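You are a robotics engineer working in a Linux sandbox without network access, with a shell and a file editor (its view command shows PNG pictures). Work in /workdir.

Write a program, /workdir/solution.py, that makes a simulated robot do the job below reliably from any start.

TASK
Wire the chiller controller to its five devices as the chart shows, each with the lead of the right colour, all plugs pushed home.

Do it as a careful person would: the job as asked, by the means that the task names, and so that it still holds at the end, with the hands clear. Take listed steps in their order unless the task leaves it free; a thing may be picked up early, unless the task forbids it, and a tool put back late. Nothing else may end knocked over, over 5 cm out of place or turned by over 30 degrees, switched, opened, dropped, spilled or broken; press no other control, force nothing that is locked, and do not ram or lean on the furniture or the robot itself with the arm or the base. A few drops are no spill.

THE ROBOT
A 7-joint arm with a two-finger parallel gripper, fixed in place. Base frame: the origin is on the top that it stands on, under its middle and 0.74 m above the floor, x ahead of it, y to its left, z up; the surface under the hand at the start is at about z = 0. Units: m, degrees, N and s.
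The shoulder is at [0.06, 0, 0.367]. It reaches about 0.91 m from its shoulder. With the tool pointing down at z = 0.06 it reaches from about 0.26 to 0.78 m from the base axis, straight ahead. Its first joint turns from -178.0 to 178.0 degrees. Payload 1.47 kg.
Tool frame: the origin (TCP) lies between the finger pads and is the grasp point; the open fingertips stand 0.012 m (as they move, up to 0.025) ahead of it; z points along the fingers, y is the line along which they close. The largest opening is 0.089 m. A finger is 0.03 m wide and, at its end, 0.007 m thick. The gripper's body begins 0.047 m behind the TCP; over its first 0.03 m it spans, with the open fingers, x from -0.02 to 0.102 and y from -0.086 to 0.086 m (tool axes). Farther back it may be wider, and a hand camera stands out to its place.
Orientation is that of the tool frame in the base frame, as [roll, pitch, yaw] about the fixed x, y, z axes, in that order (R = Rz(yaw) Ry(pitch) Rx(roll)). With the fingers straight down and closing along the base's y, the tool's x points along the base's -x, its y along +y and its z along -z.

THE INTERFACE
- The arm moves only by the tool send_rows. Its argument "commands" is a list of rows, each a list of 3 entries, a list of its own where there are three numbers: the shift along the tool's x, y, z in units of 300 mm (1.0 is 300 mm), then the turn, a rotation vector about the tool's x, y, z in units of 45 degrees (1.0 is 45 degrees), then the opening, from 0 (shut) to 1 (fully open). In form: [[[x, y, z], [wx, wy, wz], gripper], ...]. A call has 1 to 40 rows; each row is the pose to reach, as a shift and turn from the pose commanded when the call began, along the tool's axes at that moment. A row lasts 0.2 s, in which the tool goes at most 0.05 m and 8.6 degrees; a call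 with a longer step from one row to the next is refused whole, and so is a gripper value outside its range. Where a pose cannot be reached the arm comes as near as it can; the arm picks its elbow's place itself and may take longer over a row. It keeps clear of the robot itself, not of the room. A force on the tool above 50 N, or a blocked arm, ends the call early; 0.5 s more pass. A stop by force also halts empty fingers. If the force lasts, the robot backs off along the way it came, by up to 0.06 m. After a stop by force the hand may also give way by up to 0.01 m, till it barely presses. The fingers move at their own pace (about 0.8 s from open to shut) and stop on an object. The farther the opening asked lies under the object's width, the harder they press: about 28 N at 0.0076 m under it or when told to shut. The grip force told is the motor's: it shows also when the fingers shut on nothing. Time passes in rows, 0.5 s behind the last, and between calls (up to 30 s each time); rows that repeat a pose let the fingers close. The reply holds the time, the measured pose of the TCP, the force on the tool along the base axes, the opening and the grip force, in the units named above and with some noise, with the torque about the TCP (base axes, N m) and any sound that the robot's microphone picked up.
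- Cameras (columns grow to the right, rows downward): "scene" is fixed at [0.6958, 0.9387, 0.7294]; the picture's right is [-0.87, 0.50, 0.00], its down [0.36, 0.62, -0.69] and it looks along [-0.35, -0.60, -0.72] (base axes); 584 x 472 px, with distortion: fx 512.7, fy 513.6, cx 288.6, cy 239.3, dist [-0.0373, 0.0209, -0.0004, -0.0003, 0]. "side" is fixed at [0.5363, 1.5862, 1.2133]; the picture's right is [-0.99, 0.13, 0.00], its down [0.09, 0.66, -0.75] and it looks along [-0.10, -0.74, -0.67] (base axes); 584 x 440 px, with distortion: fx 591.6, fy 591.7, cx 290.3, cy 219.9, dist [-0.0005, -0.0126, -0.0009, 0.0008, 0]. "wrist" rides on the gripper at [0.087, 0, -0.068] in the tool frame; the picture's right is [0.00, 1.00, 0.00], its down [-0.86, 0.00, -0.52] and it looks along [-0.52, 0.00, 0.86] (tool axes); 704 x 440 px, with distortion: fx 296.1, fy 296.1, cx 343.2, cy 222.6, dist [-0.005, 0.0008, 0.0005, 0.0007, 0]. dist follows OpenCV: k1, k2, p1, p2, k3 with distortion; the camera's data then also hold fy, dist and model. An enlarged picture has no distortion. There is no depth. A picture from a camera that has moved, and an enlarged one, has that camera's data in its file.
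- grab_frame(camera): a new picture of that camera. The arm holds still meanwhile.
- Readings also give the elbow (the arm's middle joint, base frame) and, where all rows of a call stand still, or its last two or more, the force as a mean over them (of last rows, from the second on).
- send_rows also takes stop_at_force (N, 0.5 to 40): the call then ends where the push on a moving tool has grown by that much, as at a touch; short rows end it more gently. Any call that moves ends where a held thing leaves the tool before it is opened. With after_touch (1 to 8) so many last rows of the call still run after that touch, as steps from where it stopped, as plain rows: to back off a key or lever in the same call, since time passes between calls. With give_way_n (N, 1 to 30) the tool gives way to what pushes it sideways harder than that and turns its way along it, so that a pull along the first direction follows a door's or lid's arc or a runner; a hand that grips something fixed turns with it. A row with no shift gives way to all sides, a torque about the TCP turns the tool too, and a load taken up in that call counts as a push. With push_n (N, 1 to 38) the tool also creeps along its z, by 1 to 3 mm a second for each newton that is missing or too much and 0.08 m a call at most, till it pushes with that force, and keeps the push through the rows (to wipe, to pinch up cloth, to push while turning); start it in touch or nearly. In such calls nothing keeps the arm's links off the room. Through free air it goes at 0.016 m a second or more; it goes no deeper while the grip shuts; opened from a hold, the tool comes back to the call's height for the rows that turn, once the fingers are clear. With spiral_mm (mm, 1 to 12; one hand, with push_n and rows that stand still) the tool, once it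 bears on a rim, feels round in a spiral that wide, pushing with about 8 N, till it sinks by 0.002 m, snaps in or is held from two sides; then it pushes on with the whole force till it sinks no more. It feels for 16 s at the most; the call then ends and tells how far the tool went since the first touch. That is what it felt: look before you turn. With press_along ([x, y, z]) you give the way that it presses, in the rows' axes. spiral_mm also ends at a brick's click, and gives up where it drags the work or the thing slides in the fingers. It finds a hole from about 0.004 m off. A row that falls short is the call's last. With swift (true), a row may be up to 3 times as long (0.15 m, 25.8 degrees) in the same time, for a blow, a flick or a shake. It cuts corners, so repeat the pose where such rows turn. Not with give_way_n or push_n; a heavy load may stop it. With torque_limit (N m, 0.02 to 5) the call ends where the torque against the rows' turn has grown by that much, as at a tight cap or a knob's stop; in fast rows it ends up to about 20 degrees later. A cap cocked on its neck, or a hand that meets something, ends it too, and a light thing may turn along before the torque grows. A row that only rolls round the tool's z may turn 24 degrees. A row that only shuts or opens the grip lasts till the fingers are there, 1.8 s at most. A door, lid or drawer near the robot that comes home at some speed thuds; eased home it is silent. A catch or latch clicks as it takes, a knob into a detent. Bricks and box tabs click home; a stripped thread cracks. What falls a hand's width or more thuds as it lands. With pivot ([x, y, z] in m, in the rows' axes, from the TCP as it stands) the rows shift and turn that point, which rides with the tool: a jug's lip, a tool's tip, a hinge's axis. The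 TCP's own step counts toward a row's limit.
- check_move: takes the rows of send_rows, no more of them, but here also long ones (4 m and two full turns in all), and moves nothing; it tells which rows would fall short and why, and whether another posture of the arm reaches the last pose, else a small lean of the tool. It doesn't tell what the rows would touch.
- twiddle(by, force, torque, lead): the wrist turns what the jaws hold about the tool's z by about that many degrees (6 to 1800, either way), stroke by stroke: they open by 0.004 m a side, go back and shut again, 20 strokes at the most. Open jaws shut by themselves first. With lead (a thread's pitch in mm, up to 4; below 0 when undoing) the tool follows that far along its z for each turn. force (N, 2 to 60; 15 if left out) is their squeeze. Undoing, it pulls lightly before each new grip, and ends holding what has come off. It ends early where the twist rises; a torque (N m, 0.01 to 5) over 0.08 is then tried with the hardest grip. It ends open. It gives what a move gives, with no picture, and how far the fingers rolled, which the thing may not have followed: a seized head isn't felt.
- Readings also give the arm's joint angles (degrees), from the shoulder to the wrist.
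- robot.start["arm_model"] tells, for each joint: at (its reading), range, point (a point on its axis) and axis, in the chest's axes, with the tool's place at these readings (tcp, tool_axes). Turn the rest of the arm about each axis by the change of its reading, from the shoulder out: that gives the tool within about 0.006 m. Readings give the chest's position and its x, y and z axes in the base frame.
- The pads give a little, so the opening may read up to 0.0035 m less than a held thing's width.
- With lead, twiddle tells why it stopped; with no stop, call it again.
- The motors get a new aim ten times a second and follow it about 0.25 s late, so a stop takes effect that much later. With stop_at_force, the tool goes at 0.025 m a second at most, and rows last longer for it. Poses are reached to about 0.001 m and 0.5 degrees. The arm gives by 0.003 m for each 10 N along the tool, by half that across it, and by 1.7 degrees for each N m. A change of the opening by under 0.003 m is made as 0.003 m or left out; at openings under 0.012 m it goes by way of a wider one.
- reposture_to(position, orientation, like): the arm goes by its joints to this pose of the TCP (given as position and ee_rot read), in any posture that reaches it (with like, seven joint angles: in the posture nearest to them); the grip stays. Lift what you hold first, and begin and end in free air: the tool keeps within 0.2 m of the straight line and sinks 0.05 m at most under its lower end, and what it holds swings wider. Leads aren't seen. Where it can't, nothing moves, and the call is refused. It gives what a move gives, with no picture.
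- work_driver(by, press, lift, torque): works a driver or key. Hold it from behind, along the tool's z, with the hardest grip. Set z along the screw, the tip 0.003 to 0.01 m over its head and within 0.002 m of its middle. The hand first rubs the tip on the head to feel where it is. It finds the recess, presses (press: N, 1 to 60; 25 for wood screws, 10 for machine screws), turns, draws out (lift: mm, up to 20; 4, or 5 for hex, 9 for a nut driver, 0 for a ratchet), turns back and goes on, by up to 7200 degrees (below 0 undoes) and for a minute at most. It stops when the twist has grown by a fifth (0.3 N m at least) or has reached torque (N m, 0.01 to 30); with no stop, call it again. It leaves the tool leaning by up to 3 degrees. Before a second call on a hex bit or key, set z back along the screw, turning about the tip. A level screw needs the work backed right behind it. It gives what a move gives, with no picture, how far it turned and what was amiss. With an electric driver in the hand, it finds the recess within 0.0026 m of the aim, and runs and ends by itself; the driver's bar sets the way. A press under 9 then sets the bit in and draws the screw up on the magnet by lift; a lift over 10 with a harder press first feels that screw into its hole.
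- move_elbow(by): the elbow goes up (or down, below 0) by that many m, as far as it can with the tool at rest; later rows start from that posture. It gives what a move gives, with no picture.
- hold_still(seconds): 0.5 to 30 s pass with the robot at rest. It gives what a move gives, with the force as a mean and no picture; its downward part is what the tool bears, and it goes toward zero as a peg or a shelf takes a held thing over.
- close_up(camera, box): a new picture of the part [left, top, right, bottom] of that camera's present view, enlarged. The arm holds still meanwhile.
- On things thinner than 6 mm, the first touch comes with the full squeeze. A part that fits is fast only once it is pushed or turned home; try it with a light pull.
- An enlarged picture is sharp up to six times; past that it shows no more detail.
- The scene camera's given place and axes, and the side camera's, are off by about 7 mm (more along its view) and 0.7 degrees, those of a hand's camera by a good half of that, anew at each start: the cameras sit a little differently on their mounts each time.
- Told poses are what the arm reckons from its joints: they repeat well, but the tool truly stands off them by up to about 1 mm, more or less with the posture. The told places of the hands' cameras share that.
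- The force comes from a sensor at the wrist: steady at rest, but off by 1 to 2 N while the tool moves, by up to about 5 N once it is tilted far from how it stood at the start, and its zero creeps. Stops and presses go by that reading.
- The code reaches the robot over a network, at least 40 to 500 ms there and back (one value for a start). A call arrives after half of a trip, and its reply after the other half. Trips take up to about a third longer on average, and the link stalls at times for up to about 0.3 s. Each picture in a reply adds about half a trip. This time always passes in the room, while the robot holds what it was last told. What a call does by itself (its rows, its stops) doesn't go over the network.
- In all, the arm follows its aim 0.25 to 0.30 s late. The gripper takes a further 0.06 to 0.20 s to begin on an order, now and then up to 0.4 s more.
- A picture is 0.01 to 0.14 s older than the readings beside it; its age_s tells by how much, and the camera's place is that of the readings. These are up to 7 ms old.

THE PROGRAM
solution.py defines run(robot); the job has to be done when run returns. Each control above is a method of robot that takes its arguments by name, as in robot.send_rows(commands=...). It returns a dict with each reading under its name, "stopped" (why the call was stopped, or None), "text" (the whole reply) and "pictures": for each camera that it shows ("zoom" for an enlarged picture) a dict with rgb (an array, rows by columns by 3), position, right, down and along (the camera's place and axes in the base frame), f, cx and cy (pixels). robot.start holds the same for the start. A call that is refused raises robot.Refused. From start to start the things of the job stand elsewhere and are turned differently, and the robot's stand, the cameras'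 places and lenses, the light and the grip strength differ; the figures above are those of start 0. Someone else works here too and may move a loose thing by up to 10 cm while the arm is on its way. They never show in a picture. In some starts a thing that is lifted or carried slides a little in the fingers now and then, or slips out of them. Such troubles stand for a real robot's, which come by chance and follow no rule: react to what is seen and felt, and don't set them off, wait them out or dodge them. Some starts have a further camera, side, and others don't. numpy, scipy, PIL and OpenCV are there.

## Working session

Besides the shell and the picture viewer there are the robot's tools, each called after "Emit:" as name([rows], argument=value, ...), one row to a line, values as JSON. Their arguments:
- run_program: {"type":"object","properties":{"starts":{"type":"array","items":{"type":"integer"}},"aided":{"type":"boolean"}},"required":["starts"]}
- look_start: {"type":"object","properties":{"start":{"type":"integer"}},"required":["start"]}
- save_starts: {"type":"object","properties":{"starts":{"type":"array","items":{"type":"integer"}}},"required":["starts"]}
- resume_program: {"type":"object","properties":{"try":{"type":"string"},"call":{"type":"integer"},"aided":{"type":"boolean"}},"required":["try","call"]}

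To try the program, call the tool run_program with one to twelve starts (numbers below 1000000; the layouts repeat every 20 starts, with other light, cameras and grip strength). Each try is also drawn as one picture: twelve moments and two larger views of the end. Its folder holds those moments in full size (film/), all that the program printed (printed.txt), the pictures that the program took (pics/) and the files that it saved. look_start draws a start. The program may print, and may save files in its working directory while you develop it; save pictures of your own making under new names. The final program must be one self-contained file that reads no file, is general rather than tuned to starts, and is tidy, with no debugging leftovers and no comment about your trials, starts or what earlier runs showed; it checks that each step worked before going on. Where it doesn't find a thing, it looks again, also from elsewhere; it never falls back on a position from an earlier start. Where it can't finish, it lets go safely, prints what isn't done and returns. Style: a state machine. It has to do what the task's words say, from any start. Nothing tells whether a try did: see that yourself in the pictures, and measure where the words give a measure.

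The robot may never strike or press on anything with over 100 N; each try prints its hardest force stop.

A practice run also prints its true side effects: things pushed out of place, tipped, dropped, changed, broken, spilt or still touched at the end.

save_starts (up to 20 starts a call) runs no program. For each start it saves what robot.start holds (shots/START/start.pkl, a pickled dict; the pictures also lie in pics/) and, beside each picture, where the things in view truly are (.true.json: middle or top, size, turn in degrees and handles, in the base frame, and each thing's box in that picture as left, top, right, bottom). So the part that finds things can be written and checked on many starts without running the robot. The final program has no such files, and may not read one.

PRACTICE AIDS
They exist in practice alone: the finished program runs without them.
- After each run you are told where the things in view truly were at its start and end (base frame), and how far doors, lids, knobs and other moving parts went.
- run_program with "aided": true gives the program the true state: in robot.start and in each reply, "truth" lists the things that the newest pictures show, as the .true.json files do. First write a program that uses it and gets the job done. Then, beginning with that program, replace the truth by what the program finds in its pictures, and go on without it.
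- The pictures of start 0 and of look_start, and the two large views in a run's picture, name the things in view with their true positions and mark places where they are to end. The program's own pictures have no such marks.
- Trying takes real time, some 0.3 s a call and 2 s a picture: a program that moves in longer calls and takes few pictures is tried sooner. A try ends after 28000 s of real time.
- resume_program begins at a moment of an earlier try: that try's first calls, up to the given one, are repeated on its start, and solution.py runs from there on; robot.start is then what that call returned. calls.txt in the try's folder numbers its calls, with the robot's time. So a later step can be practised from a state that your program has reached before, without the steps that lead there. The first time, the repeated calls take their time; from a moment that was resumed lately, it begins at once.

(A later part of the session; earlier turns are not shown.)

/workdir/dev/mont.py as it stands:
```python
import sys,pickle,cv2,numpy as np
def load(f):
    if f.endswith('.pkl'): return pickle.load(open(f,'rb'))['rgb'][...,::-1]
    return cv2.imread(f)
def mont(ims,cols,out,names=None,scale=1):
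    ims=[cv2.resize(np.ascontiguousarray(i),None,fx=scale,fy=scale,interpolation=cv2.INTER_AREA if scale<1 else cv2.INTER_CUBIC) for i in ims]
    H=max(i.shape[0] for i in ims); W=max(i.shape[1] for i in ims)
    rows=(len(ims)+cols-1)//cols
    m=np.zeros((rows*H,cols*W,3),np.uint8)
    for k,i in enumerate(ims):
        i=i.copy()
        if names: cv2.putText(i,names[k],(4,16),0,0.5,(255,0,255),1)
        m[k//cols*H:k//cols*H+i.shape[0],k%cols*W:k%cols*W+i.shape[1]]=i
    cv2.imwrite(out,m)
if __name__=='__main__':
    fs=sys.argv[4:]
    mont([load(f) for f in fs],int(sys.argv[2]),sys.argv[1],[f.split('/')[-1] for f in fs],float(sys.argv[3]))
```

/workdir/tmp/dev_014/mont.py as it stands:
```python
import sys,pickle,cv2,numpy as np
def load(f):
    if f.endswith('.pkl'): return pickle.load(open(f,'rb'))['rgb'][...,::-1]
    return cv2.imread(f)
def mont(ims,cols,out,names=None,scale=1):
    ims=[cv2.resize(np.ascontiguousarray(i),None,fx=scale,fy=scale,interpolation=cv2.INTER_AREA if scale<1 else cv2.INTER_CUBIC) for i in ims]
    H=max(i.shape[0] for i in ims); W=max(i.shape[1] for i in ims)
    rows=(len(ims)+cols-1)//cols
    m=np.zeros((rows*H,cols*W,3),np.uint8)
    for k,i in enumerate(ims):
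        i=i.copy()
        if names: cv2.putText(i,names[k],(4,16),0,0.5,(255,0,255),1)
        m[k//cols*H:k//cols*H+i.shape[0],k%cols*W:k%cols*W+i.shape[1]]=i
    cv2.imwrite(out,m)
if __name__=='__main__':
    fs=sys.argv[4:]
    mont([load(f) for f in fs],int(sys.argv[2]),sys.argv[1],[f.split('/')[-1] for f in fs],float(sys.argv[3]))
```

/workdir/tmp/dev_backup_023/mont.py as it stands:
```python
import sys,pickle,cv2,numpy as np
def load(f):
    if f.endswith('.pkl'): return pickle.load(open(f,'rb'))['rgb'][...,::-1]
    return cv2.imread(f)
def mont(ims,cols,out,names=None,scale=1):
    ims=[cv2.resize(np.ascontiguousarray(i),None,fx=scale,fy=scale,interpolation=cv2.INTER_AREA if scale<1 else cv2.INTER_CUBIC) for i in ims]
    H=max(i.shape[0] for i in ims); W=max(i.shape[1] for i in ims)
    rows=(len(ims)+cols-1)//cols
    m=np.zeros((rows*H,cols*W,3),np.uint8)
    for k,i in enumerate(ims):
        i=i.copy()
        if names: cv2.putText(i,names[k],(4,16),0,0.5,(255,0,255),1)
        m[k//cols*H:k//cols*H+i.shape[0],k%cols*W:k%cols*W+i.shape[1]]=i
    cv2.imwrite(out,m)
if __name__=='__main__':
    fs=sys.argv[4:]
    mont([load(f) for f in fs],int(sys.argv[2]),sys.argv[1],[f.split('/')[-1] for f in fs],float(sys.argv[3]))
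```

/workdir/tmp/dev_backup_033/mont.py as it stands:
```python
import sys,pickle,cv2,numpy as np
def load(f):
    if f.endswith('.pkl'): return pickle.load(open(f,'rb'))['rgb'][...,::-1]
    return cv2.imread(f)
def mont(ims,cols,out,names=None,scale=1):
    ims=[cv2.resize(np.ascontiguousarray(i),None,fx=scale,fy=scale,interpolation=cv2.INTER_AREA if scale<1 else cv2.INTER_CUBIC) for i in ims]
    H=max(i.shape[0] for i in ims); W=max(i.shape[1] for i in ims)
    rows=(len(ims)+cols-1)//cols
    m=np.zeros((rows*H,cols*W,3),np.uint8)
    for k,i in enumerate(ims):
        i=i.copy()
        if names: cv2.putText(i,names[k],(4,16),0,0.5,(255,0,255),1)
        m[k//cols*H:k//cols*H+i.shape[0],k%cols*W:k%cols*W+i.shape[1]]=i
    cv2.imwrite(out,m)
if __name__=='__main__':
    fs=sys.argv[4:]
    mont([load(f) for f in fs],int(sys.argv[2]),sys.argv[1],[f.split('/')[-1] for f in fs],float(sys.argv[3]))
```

Emit:
run_program(starts=[140,141,142,143,144,145,146,147,148,149], aided=false)

```text
start 140: the program ran to its end; ended at 796 s after 372 calls; force stops 0; side effects: none; picture: runs/039_start140/film.png
truly, at the start (base frame, m): red lead middle [0.359, 0.308, 0.003]; red plug middle [0.502, 0.475, 0.007], turned -40.0 degrees; red plug middle [0.216, 0.141, 0.007], turned -40.0 degrees; blue lead middle [0.307, 0.444, 0.003]; blue plug middle [0.473, 0.588, 0.007], turned 130.0 degrees; blue plug middle [0.141, 0.3, 0.007], turned -49.0 degrees; black lead middle [0.46, 0.384, 0.003]; black plug middle [0.617, 0.538, 0.007], turned -46.0 degrees; black plug middle [0.302, 0.232, 0.007], turned 133.0 degrees; green lead middle [0.327, 0.409, 0.003]; green plug middle [0.492, 0.554, 0.007], turned -49.0 degrees; green plug middle [0.161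, 0.265, 0.007], turned 131.0 degrees; yellow lead middle [0.426, 0.446, 0.003]; yellow plug middle [0.581, 0.601, 0.007], turned 135.0 degrees; yellow plug middle [0.271, 0.29, 0.007], turned -45.0 degrees
truly, at the end (base frame, m): red lead middle [0.529, 0.514, 0.019]; red plug middle [0.678, 0.517, 0.04], turned 44.0 degrees; red plug middle [0.526, 0.365, 0.04], turned -140.0 degrees; blue lead middle [0.453, 0.446, 0.02]; blue plug middle [0.47, 0.308, 0.04], turned 45.0 degrees; blue plug middle [0.591, 0.43, 0.04], turned 46.0 degrees; black lead middle [0.354, 0.341, 0.017]; black plug middle [0.358, 0.196, 0.039], turned -125.0 degrees; black plug middle [0.498, 0.336, 0.04], turned -136.0 degrees; green lead middle [0.282, 0.277, 0.02]; green plug middle [0.305, 0.143, 0.04], turned 51.0 degrees; green plug middle [0.413, 0.252, 0.04], turned 47.0 degrees; yellow lead middle [0.278, 0.247, 0.023]; yellow plug middle [0.245, 0.083, 0.04], turned -144.0 degrees; yellow plug middle [0.441, 0.28, 0.04], turned 55.0 degrees
All five leads are wired and pushed home.

start 141: the program ran to its end; ended at 777 s after 370 calls; force stops 0; side effects: none; picture: runs/039_start141/film.png
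truly, at the start (base frame, m): red lead middle [0.344, 0.204, 0.005]; red plug middle [0.53, 0.319, 0.007], turned -59.0 degrees; red plug middle [0.17, 0.071, 0.007], turned 133.0 degrees; blue lead middle [0.319, 0.21, 0.007]; blue plug middle [0.435, 0.398, 0.007], turned -32.0 degrees; blue plug middle [0.212, 0.019, 0.007], turned 155.0 degrees; black lead middle [0.498, 0.271, 0.003]; black plug middle [0.659, 0.421, 0.007], turned -48.0 degrees; black plug middle [0.334, 0.124, 0.007], turned 132.0 degrees; green lead middle [0.406, 0.337, 0.003]; green plug middle [0.553, 0.501, 0.007], turned -42.0 degrees; green plug middle [0.259, 0.174, 0.007], turned 138.0 degrees; yellow lead middle [0.439, 0.285, 0.005]; yellow plug middle [0.604, 0.424, 0.007], turned 139.0 degrees; yellow plug middle [0.239, 0.219, 0.008], turned -100.0 degrees; wiring chart middle [0.675, -0.019, 0.133], turned -138.0 degrees
truly, at the end (base frame, m): red lead middle [0.564, 0.408, 0.018]; red plug middle [0.714, 0.411, 0.04], turned -109.0 degrees; red plug middle [0.562, 0.259, 0.04], turned -139.0 degrees; blue lead middle [0.483, 0.336, 0.022]; blue plug middle [0.627, 0.324, 0.04], turned -136.0 degrees; blue plug middle [0.505, 0.202, 0.04], turned -136.0 degrees; black lead middle [0.389, 0.235, 0.018]; black plug middle [0.394, 0.09, 0.04], turned -133.0 degrees; black plug middle [0.533, 0.23, 0.04], turned -137.0 degrees; green lead middle [0.318, 0.172, 0.021]; green plug middle [0.34, 0.037, 0.041], turned 168.0 degrees; green plug middle [0.449, 0.146, 0.04], turned -137.0 degrees; yellow lead middle [0.315, 0.142, 0.025]; yellow plug middle [0.281, -0.023, 0.04], turned -139.0 degrees; yellow plug middle [0.477, 0.174, 0.04], turned -107.0 degrees
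All five leads are wired and pushed home.

start 142: the program ran to its end; ended at 733 s after 399 calls; force stops 0; side effects: none; picture: runs/039_start142/film.png
truly, at the start (base frame, m): red lead middle [0.423, 0.47, 0.003]; red plug middle [0.578, 0.626, 0.007], turned -44.0 degrees; red plug middle [0.269, 0.313, 0.007], turned -44.0 degrees; blue lead middle [0.248, 0.409, 0.005]; blue plug middle [0.356, 0.593, 0.007], turned 175.0 degrees; blue plug middle [0.097, 0.251, 0.007], turned -48.0 degrees; black lead middle [0.469, 0.44, 0.003]; black plug middle [0.614, 0.605, 0.007], turned -42.0 degrees; black plug middle [0.322, 0.277, 0.007], turned 138.0 degrees; green lead middle [0.314, 0.475, 0.004]; green plug middle [0.459, 0.64, 0.007], turned -43.0 degrees; green plug middle [0.179, 0.303, 0.007], turned 155.0 degrees; yellow lead middle [0.357, 0.301, 0.003]; yellow plug middle [0.512, 0.457, 0.007], turned 135.0 degrees; yellow plug middle [0.203, 0.145, 0.007], turned -45.0 degrees
truly, at the end (base frame, m): red lead middle [0.497, 0.553, 0.02]; red plug middle [0.643, 0.552, 0.04], turned 41.0 degrees; red plug middle [0.491, 0.4, 0.04], turned -133.0 degrees; blue lead middle [0.417, 0.477, 0.024]; blue plug middle [0.435, 0.343, 0.04], turned -137.0 degrees; blue plug middle [0.556, 0.465, 0.04], turned -134.0 degrees; black lead middle [0.317, 0.375, 0.017]; black plug middle [0.323, 0.232, 0.04], turned 33.0 degrees; black plug middle [0.463, 0.372, 0.04], turned -149.0 degrees; green lead middle [0.241, 0.306, 0.02]; green plug middle [0.378, 0.287, 0.04], turned 48.0 degrees; green plug middle [0.27, 0.178, 0.04], turned 56.0 degrees; yellow lead middle [0.243, 0.281, 0.021]; yellow plug middle [0.406, 0.315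, 0.04], turned 44.0 degrees; yellow plug middle [0.21, 0.119, 0.04], turned 46.0 degrees
All five leads are wired and pushed home.

start 143: the program ran to its end; ended at 705 s after 364 calls; force stops 0; side effects: none; picture: runs/039_start143/film.png
truly, at the start (base frame, m): red lead middle [0.441, 0.322, 0.003]; red plug middle [0.596, 0.477, 0.007], turned -45.0 degrees; red plug middle [0.285, 0.166, 0.007], turned -44.0 degrees; blue lead middle [0.339, 0.29, 0.003]; blue plug middle [0.444, 0.483, 0.007], turned -33.0 degrees; blue plug middle [0.226, 0.102, 0.007], turned 149.0 degrees; black lead middle [0.515, 0.329, 0.003]; black plug middle [0.662, 0.493, 0.007], turned -42.0 degrees; black plug middle [0.367, 0.166, 0.007], turned 138.0 degrees; green lead middle [0.446, 0.461, 0.005]; green plug middle [0.612, 0.604, 0.007], turned -45.0 degrees; green plug middle [0.271, 0.329, 0.007], turned 127.0 degrees; yellow lead middle [0.366, 0.328, 0.006]; yellow plug middle [0.535, 0.468, 0.007], turned 140.0 degrees; yellow plug middle [0.187, 0.201, 0.007], turned -54.0 degrees; wiring chart middle [0.725, 0.09, 0.133], turned -139.0 degrees
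truly, at the end (base frame, m): red lead middle [0.564, 0.478, 0.018]; red plug middle [0.714, 0.481, 0.04], turned 44.0 degrees; red plug middle [0.562, 0.329, 0.04], turned 47.0 degrees; blue lead middle [0.487, 0.411, 0.02]; blue plug middle [0.627, 0.395, 0.04], turned 42.0 degrees; blue plug middle [0.505, 0.273, 0.04], turned -134.0 degrees; black lead middle [0.39, 0.308, 0.017]; black plug middle [0.394, 0.161, 0.04], turned 33.0 degrees; black plug middle [0.533, 0.301, 0.04], turned -143.0 degrees; green lead middle [0.318, 0.242, 0.02]; green plug middle [0.34, 0.108, 0.04], turned -156.0 degrees; green plug middle [0.449, 0.216, 0.04], turned -139.0 degrees; yellow lead middle [0.313, 0.211, 0.022]; yellow plug middle [0.281, 0.048, 0.04], turned -133.0 degrees; yellow plug middle [0.477, 0.244, 0.04], turned 54.0 degrees
All five leads are wired and pushed home.

start 144: the program ran to its end; ended at 662 s after 369 calls; force stops 0; side effects: none; picture: runs/039_start144/film.png
truly, at the start (base frame, m): red lead middle [0.398, 0.281, 0.003]; red plug middle [0.553, 0.436, 0.007], turned -45.0 degrees; red plug middle [0.243, 0.125, 0.007], turned -45.0 degrees; blue lead middle [0.269, 0.278, 0.003]; blue plug middle [0.387, 0.464, 0.007], turned 147.0 degrees; blue plug middle [0.152, 0.093, 0.007], turned -32.0 degrees; black lead middle [0.47, 0.301, 0.003]; black plug middle [0.633, 0.448, 0.007], turned -48.0 degrees; black plug middle [0.306, 0.155, 0.007], turned 132.0 degrees; green lead middle [0.448, 0.41, 0.003]; green plug middle [0.609, 0.56, 0.007], turned -49.0 degrees; green plug middle [0.286, 0.262, 0.007], turned 133.0 degrees; yellow lead middle [0.391, 0.334, 0.003]; yellow plug middle [0.56, 0.474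, 0.007], turned 123.0 degrees; yellow plug middle [0.233, 0.182, 0.007], turned -46.0 degrees; wiring chart middle [0.601, -0.016, 0.133], turned -136.0 degrees
truly, at the end (base frame, m): red lead middle [0.529, 0.444, 0.019]; red plug middle [0.678, 0.446, 0.04], turned 41.0 degrees; red plug middle [0.526, 0.294, 0.04], turned -138.0 degrees; blue lead middle [0.454, 0.377, 0.02]; blue plug middle [0.592, 0.359, 0.04], turned 13.0 degrees; blue plug middle [0.47, 0.237, 0.04], turned -136.0 degrees; black lead middle [0.355, 0.271, 0.017]; black plug middle [0.358, 0.126, 0.04], turned -130.0 degrees; black plug middle [0.498, 0.266, 0.04], turned -137.0 degrees; green lead middle [0.278, 0.203, 0.02]; green plug middle [0.413, 0.181, 0.04], turned -139.0 degrees; green plug middle [0.305, 0.072, 0.04], turned -134.0 degrees; yellow lead middle [0.278, 0.175, 0.022]; yellow plug middle [0.245, 0.012, 0.04], turned -135.0 degrees; yellow plug middle [0.441, 0.209, 0.04], turned -137.0 degrees
All five leads are wired and pushed home.

start 145: the program ran to its end; ended at 851 s after 396 calls; force stops 0; side effects: none; picture: runs/039_start145/film.png
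truly, at the start (base frame, m): red lead middle [0.42, 0.278, 0.003]; red plug middle [0.561, 0.447, 0.007], turned -40.0 degrees; red plug middle [0.278, 0.11, 0.007], turned -39.0 degrees; blue lead middle [0.339, 0.314, 0.003]; blue plug middle [0.475, 0.486, 0.007], turned -40.0 degrees; blue plug middle [0.199, 0.145, 0.007], turned -41.0 degrees; black lead middle [0.53, 0.35, 0.003]; black plug middle [0.678, 0.512, 0.007], turned -43.0 degrees; black plug middle [0.38, 0.189, 0.007], turned 137.0 degrees; green lead middle [0.467, 0.432, 0.003]; green plug middle [0.625, 0.584, 0.007], turned -46.0 degrees; green plug middle [0.297, 0.293, 0.007], turned 126.0 degrees; yellow lead middle [0.392, 0.3, 0.003]; yellow plug middle [0.534, 0.468, 0.007], turned 139.0 degrees; yellow plug middle [0.249, 0.133, 0.007], turned -40.0 degrees; wiring chart middle [0.665, 0.021, 0.133], turned -135.0 degrees
truly, at the end (base frame, m): red lead middle [0.564, 0.478, 0.018]; red plug middle [0.562, 0.329, 0.04], turned -133.0 degrees; red plug middle [0.714, 0.481, 0.04], turned -135.0 degrees; blue lead middle [0.496, 0.418, 0.019]; blue plug middle [0.627, 0.394, 0.04], turned 45.0 degrees; blue plug middle [0.505, 0.273, 0.04], turned -135.0 degrees; black lead middle [0.389, 0.307, 0.017]; black plug middle [0.393, 0.161, 0.04], turned 40.0 degrees; black plug middle [0.533, 0.301, 0.04], turned -146.0 degrees; green lead middle [0.318, 0.242, 0.02]; green plug middle [0.341, 0.108, 0.04], turned 179.0 degrees; green plug middle [0.449, 0.216, 0.04], turned -136.0 degrees; yellow lead middle [0.313, 0.211, 0.023]; yellow plug middle [0.281, 0.048, 0.04], turned -135.0 degrees; yellow plug middle [0.477, 0.244, 0.04], turned -135.0 degrees
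All five leads are wired and pushed home.

start 146: the program ran to its end; ended at 757 s after 425 calls; force stops 0; side effects: none; picture: runs/039_start146/film.png
truly, at the start (base frame, m): red lead middle [0.356, -0.517, 0.003]; red plug middle [0.201, -0.361, 0.007], turned 45.0 degrees; red plug middle [0.511, -0.673, 0.007], turned 45.0 degrees; blue lead middle [0.26, -0.598, 0.003]; blue plug middle [0.085, -0.465, 0.007], turned -128.0 degrees; blue plug middle [0.435, -0.731, 0.007], turned 53.0 degrees; black lead middle [0.287, -0.379, 0.003]; black plug middle [0.125, -0.23, 0.007], turned 47.0 degrees; black plug middle [0.447, -0.53, 0.007], turned -133.0 degrees; green lead middle [0.168, -0.434, 0.004]; green plug middle [0.024, -0.269, 0.007], turned 41.0 degrees; green plug middle [0.314, -0.598, 0.007], turned -129.0 degrees; yellow lead middle [0.223, -0.486, 0.003]; yellow plug middle [0.09, -0.311, 0.007], turned -139.0 degrees; yellow plug middle [0.36, -0.657, 0.007], turned 46.0 degrees
truly, at the end (base frame, m): red lead middle [0.159, -0.356, 0.018]; red plug middle [0.307, -0.357, 0.04], turned -42.0 degrees; red plug middle [0.155, -0.205, 0.04], turned -47.0 degrees; blue lead middle [0.227, -0.431, 0.018]; blue plug middle [0.364, -0.414, 0.039], turned -18.0 degrees; blue plug middle [0.242, -0.292, 0.04], turned 145.0 degrees; black lead middle [0.33, -0.53, 0.017]; black plug middle [0.475, -0.526, 0.04], turned -30.0 degrees; black plug middle [0.335, -0.386, 0.039], turned 141.0 degrees; green lead middle [0.394, -0.602, 0.018]; green plug middle [0.528, -0.579, 0.04], turned 126.0 degrees; green plug middle [0.42, -0.471, 0.04], turned 136.0 degrees; yellow lead middle [0.423, -0.605, 0.023]; yellow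 plug middle [0.392, -0.442, 0.04], turned -47.0 degrees; yellow plug middle [0.588, -0.639, 0.04], turned 135.0 degrees
tug: the cord is not between the fingers
put_back: the yellow lead is caught
All five leads are wired and pushed home.

start 147: the program ran to its end; ended at 675 s after 368 calls; force stops 0; side effects: none; picture: runs/039_start147/film.png
truly, at the start (base frame, m): red lead middle [0.318, 0.279, 0.003]; red plug middle [0.466, 0.441, 0.007], turned 124.0 degrees; red plug middle [0.172, 0.114, 0.007], turned 136.0 degrees; blue lead middle [0.274, 0.451, 0.003]; blue plug middle [0.445, 0.588, 0.007], turned 128.0 degrees; blue plug middle [0.102, 0.314, 0.007], turned -51.0 degrees; black lead middle [0.481, 0.353, 0.003]; black plug middle [0.637, 0.508, 0.007], turned -45.0 degrees; black plug middle [0.323, 0.2, 0.007], turned 135.0 degrees; green lead middle [0.412, 0.419, 0.003]; green plug middle [0.582, 0.559, 0.007], turned -51.0 degrees; green plug middle [0.241, 0.282, 0.007], turned 129.0 degrees; yellow lead middle [0.386, 0.324, 0.003]; yellow plug middle [0.536, 0.485, 0.007], turned 137.0 degrees; yellow plug middle [0.235, 0.165, 0.007], turned -45.0 degrees
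truly, at the end (base frame, m): red lead middle [0.493, 0.479, 0.019]; red plug middle [0.643, 0.481, 0.04], turned 40.0 degrees; red plug middle [0.491, 0.329, 0.04], turned -142.0 degrees; blue lead middle [0.419, 0.413, 0.02]; blue plug middle [0.434, 0.273, 0.04], turned 51.0 degrees; blue plug middle [0.556, 0.394, 0.04], turned 52.0 degrees; black lead middle [0.318, 0.306, 0.017]; black plug middle [0.323, 0.161, 0.04], turned 34.0 degrees; black plug middle [0.463, 0.301, 0.04], turned -141.0 degrees; green lead middle [0.247, 0.242, 0.021]; green plug middle [0.27, 0.108, 0.04], turned -138.0 degrees; green plug middle [0.378, 0.216, 0.04], turned -128.0 degrees; yellow lead middle [0.241, 0.209, 0.023]; yellow plug middle [0.406, 0.244, 0.04], turned 12.0 degrees; yellow plug middle [0.21, 0.048, 0.04], turned 45.0 degrees
All five leads are wired and pushed home.

start 148: the program ran to its end; ended at 697 s after 395 calls; force stops 0; side effects: none; picture: runs/039_start148/film.png
truly, at the start (base frame, m): red lead middle [0.33, 0.212, 0.003]; red plug middle [0.49, 0.362, 0.007], turned -47.0 degrees; red plug middle [0.169, 0.061, 0.007], turned -46.0 degrees; blue lead middle [0.245, 0.386, 0.003]; blue plug middle [0.412, 0.529, 0.007], turned 130.0 degrees; blue plug middle [0.079, 0.243, 0.007], turned -49.0 degrees; black lead middle [0.421, 0.33, 0.003]; black plug middle [0.573, 0.489, 0.007], turned -44.0 degrees; black plug middle [0.267, 0.173, 0.007], turned 136.0 degrees; green lead middle [0.345, 0.44, 0.003]; green plug middle [0.513, 0.581, 0.007], turned -52.0 degrees; green plug middle [0.17, 0.309, 0.007], turned 120.0 degrees; yellow lead middle [0.373, 0.397, 0.003]; yellow plug middle [0.536, 0.545, 0.007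], turned 132.0 degrees; yellow plug middle [0.212, 0.248, 0.007], turned -47.0 degrees
truly, at the end (base frame, m): red lead middle [0.496, 0.479, 0.017]; red plug middle [0.643, 0.481, 0.04], turned 44.0 degrees; red plug middle [0.491, 0.329, 0.04], turned 44.0 degrees; blue lead middle [0.417, 0.411, 0.02]; blue plug middle [0.556, 0.394, 0.04], turned 41.0 degrees; blue plug middle [0.434, 0.273, 0.04], turned -127.0 degrees; black lead middle [0.316, 0.306, 0.019]; black plug middle [0.463, 0.301, 0.04], turned -133.0 degrees; black plug middle [0.323, 0.161, 0.04], turned -139.0 degrees; green lead middle [0.248, 0.243, 0.021]; green plug middle [0.27, 0.108, 0.041], turned 53.0 degrees; green plug middle [0.378, 0.216, 0.04], turned 42.0 degrees; yellow lead middle [0.245, 0.183, 0.023]; yellow plug middle [0.21, 0.048, 0.04], turned -136.0 degrees; yellow plug middle [0.406, 0.244, 0.04], turned 49.0 degrees
All five leads are wired and pushed home.

start 149: the program ran to its end; ended at 806 s after 411 calls; force stops 0; side effects: none; picture: runs/039_start149/film.png
truly, at the start (base frame, m): red lead middle [0.426, 0.224, 0.003]; red plug middle [0.581, 0.38, 0.007], turned -45.0 degrees; red plug middle [0.271, 0.069, 0.007], turned -44.0 degrees; blue lead middle [0.327, 0.273, 0.003]; blue plug middle [0.473, 0.438, 0.007], turned 138.0 degrees; blue plug middle [0.183, 0.107, 0.007], turned -41.0 degrees; black lead middle [0.523, 0.288, 0.003]; black plug middle [0.661, 0.459, 0.007], turned -39.0 degrees; black plug middle [0.383, 0.118, 0.007], turned 141.0 degrees; green lead middle [0.499, 0.395, 0.005]; green plug middle [0.664, 0.539, 0.007], turned -50.0 degrees; green plug middle [0.339, 0.244, 0.007], turned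 138.0 degrees; yellow lead middle [0.426, 0.314, 0.004]; yellow plug middle [0.56, 0.486, 0.007], turned -29.0 degrees; yellow plug middle [0.27, 0.16, 0.007], turned 134.0 degrees
truly, at the end (base frame, m): red lead middle [0.608, 0.447, 0.017]; red plug middle [0.597, 0.294, 0.04], turned -132.0 degrees; red plug middle [0.749, 0.446, 0.04], turned -137.0 degrees; blue lead middle [0.524, 0.375, 0.019]; blue plug middle [0.662, 0.359, 0.04], turned -100.0 degrees; blue plug middle [0.541, 0.237, 0.04], turned -141.0 degrees; black lead middle [0.426, 0.273, 0.017]; black plug middle [0.429, 0.126, 0.04], turned 26.0 degrees; black plug middle [0.569, 0.266, 0.04], turned -151.0 degrees; green lead middle [0.353, 0.206, 0.02]; green plug middle [0.376, 0.073, 0.04], turned 46.0 degrees; green plug middle [0.484, 0.181, 0.04], turned 52.0 degrees; yellow lead middle [0.348, 0.175, 0.022]; yellow plug middle [0.316, 0.012, 0.04], turned -135.0 degrees; yellow plug middle [0.512, 0.209, 0.04], turned -136.0 degrees
tug: the cord is not between the fingers
put_back: the green lead is caught
All five leads are wired and pushed home.
```

```bash
cd /workdir; python - <<'E'
s=open('tmp/chk2.py').read()
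new='''D={
140:[(.678,.517),(.526,.365),(.591,.43),(.47,.308),(.358,.196),(.498,.336),(.305,.143),(.413,.252),(.245,.083),(.441,.28)],
141:[(.714,.411),(.562,.259),(.627,.324),(.505,.202),(.394,.09),(.533,.23),(.34,.037),(.449,.146),(.281,-.023),(.477,.174)],
142:[(.643,.552),(.491,.4),(.556,.465),(.435,.343),(.323,.232),(.463,.372),(.27,.178),(.378,.287),(.21,.119),(.406,.315)],
143:[(.714,.481),(.562,.329),(.627,.395),(.505,.273),(.394,.161),(.533,.301),(.34,.108),(.449,.216),(.281,.048),(.477,.244)],
144:[(.678,.446),(.526,.294),(.592,.359),(.47,.237),(.358,.126),(.498,.266),(.305,.072),(.413,.181),(.245,.012),(.441,.209)],
145:[(.714,.481),(.562,.329),(.627,.394),(.505,.273),(.393,.161),(.533,.301),(.341,.108),(.449,.216),(.281,.048),(.477,.244)],
146:[(.155,-.205),(.307,-.357),(.242,-.292),(.364,-.414),(.475,-.526),(.335,-.386),(.528,-.579),(.42,-.471),(.588,-.639),(.392,-.442)],
147:[(.643,.481),(.491,.329),(.556,.394),(.434,.273),(.323,.161),(.463,.301),(.27,.108),(.378,.216),(.21,.048),(.406,.244)],
148:[(.643,.481),(.491,.329),(.556,.394),(.434,.273),(.323,.161),(.463,.301),(.27,.108),(.378,.216),(.21,.048),(.406,.244)],
149:[(.749,.446),(.597,.294),(.662,.359),(.541,.237),(.429,.126),(.569,.266),(.376,.073),(.484,.181),(.316,.012),(.512,.209)]}
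'''
exec(s[:s.index('D={')]+new+s[s.index('for s,P'):])
E
cmp solution.py tmp/sol_final_c.py && cmp solution.py runs/039_start149/solution.py && echo "final file = tested file"
grep -n "#" solution.py | cut -c1-140; grep -nE "open\(|pickle|truth|imread|np\.load" solution.py
python dev/mont.py tmp/m.png 4 0.55 $(for s in 140 141 142 143 144 145 146 147 148 149; do ls runs/039_start$s/film/* | tail -1; done)
```

```text
140 scale 1.000 along max 0.3 mm depth max 0.4 mm
141 scale 1.001 along max 0.7 mm depth max 0.4 mm
142 scale 0.999 along max 0.5 mm depth max 0.6 mm
143 scale 1.000 along max 0.6 mm depth max 0.5 mm
144 scale 1.001 along max 0.4 mm depth max 0.6 mm
145 scale 0.999 along max 0.5 mm depth max 0.5 mm
146 scale 1.000 along max 0.4 mm depth max 0.4 mm
147 scale 0.999 along max 0.4 mm depth max 0.6 mm
148 scale 0.999 along max 0.4 mm depth max 0.6 mm
149 scale 1.000 along max 0.3 mm depth max 0.6 mm
final file = tested file
14:# The unit, in its own frame: origin on the bench under port 3, x towards port 5, y into the panel, z up.
21:# The leads. Places on a plug are measured along it from the middle of its body, towards the pin.
25:# The hand, how it gives under a load, and a box round the robot's stand in the base frame.
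27:GIVE = np.array([0.00015, 0.00015, 0.0003])  # m for each N, along the tool's axes
80:# ---------------------------------------------------------------------------------------------- the arm
241:# --------------------------------------------------------------------------------------------- pictures
316:    shade[(np.abs(x + 0.038) < 0.049) & (np.abs(y - 0.0605) < 0.0175)] = 0.0  # display
317:    shade[(np.abs(x) < 0.085) & (np.abs(y - 0.093) < 0.005)] = 0.65  # name
319:        shade[np.hypot(x - at, y - 0.061) < 0.0078] = 0.3  # keys
321:        shade[(np.abs(x - at) < 0.007) & (np.abs(y - 0.016) < 0.011)] = 0.5  # port numbers
325:        shade[(np.abs(x - at) < 0.023) & (np.abs(y - 0.017) < 0.013)] = 0.85  # labels
397:# ------------------------------------------------------------------------------------- seeing the leads
654:# ------------------------------------------------------------------------------------ reading the chart
720:# --------------------------------------------------------------------------------------------- planning
725:# Where the middle of a plug is on its way into a socket, counted from the socket.
729:# Boxes round the parts of the unit and the chart, which the hand keeps clear of.
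884:# ---------------------------------------------------------------------------------------------- the job
886:# Poses to look from: x, y, z, and the hand's heading, lean and roll.
912:        self.wiring = {}  # colour: (port, device)
913:        self.filled = {}  # socket: colour
921:        # The work in hand.
936:    # Moves and checks that the states share.
1039:    # Getting to know the unit.
1102:    # Taking a lead.
1271:    # Plugging in.
1377:    # The end.
```

View /workdir/tmp/m.png

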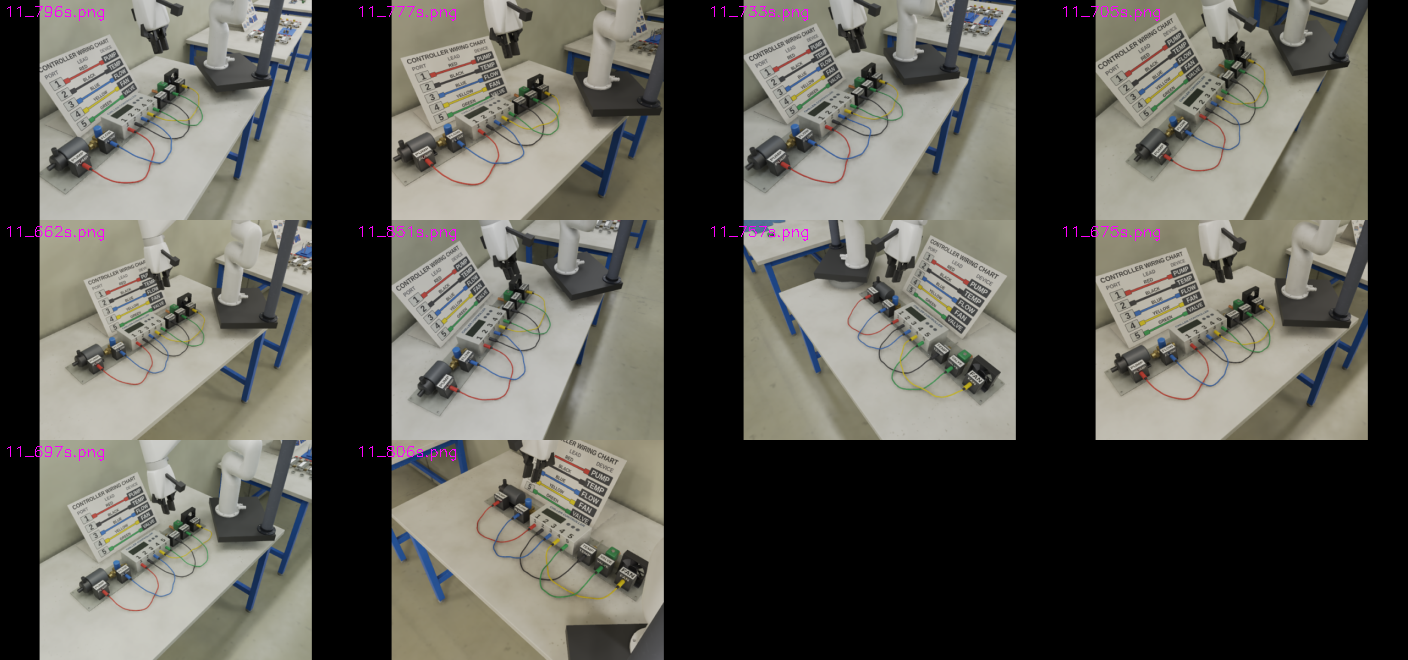

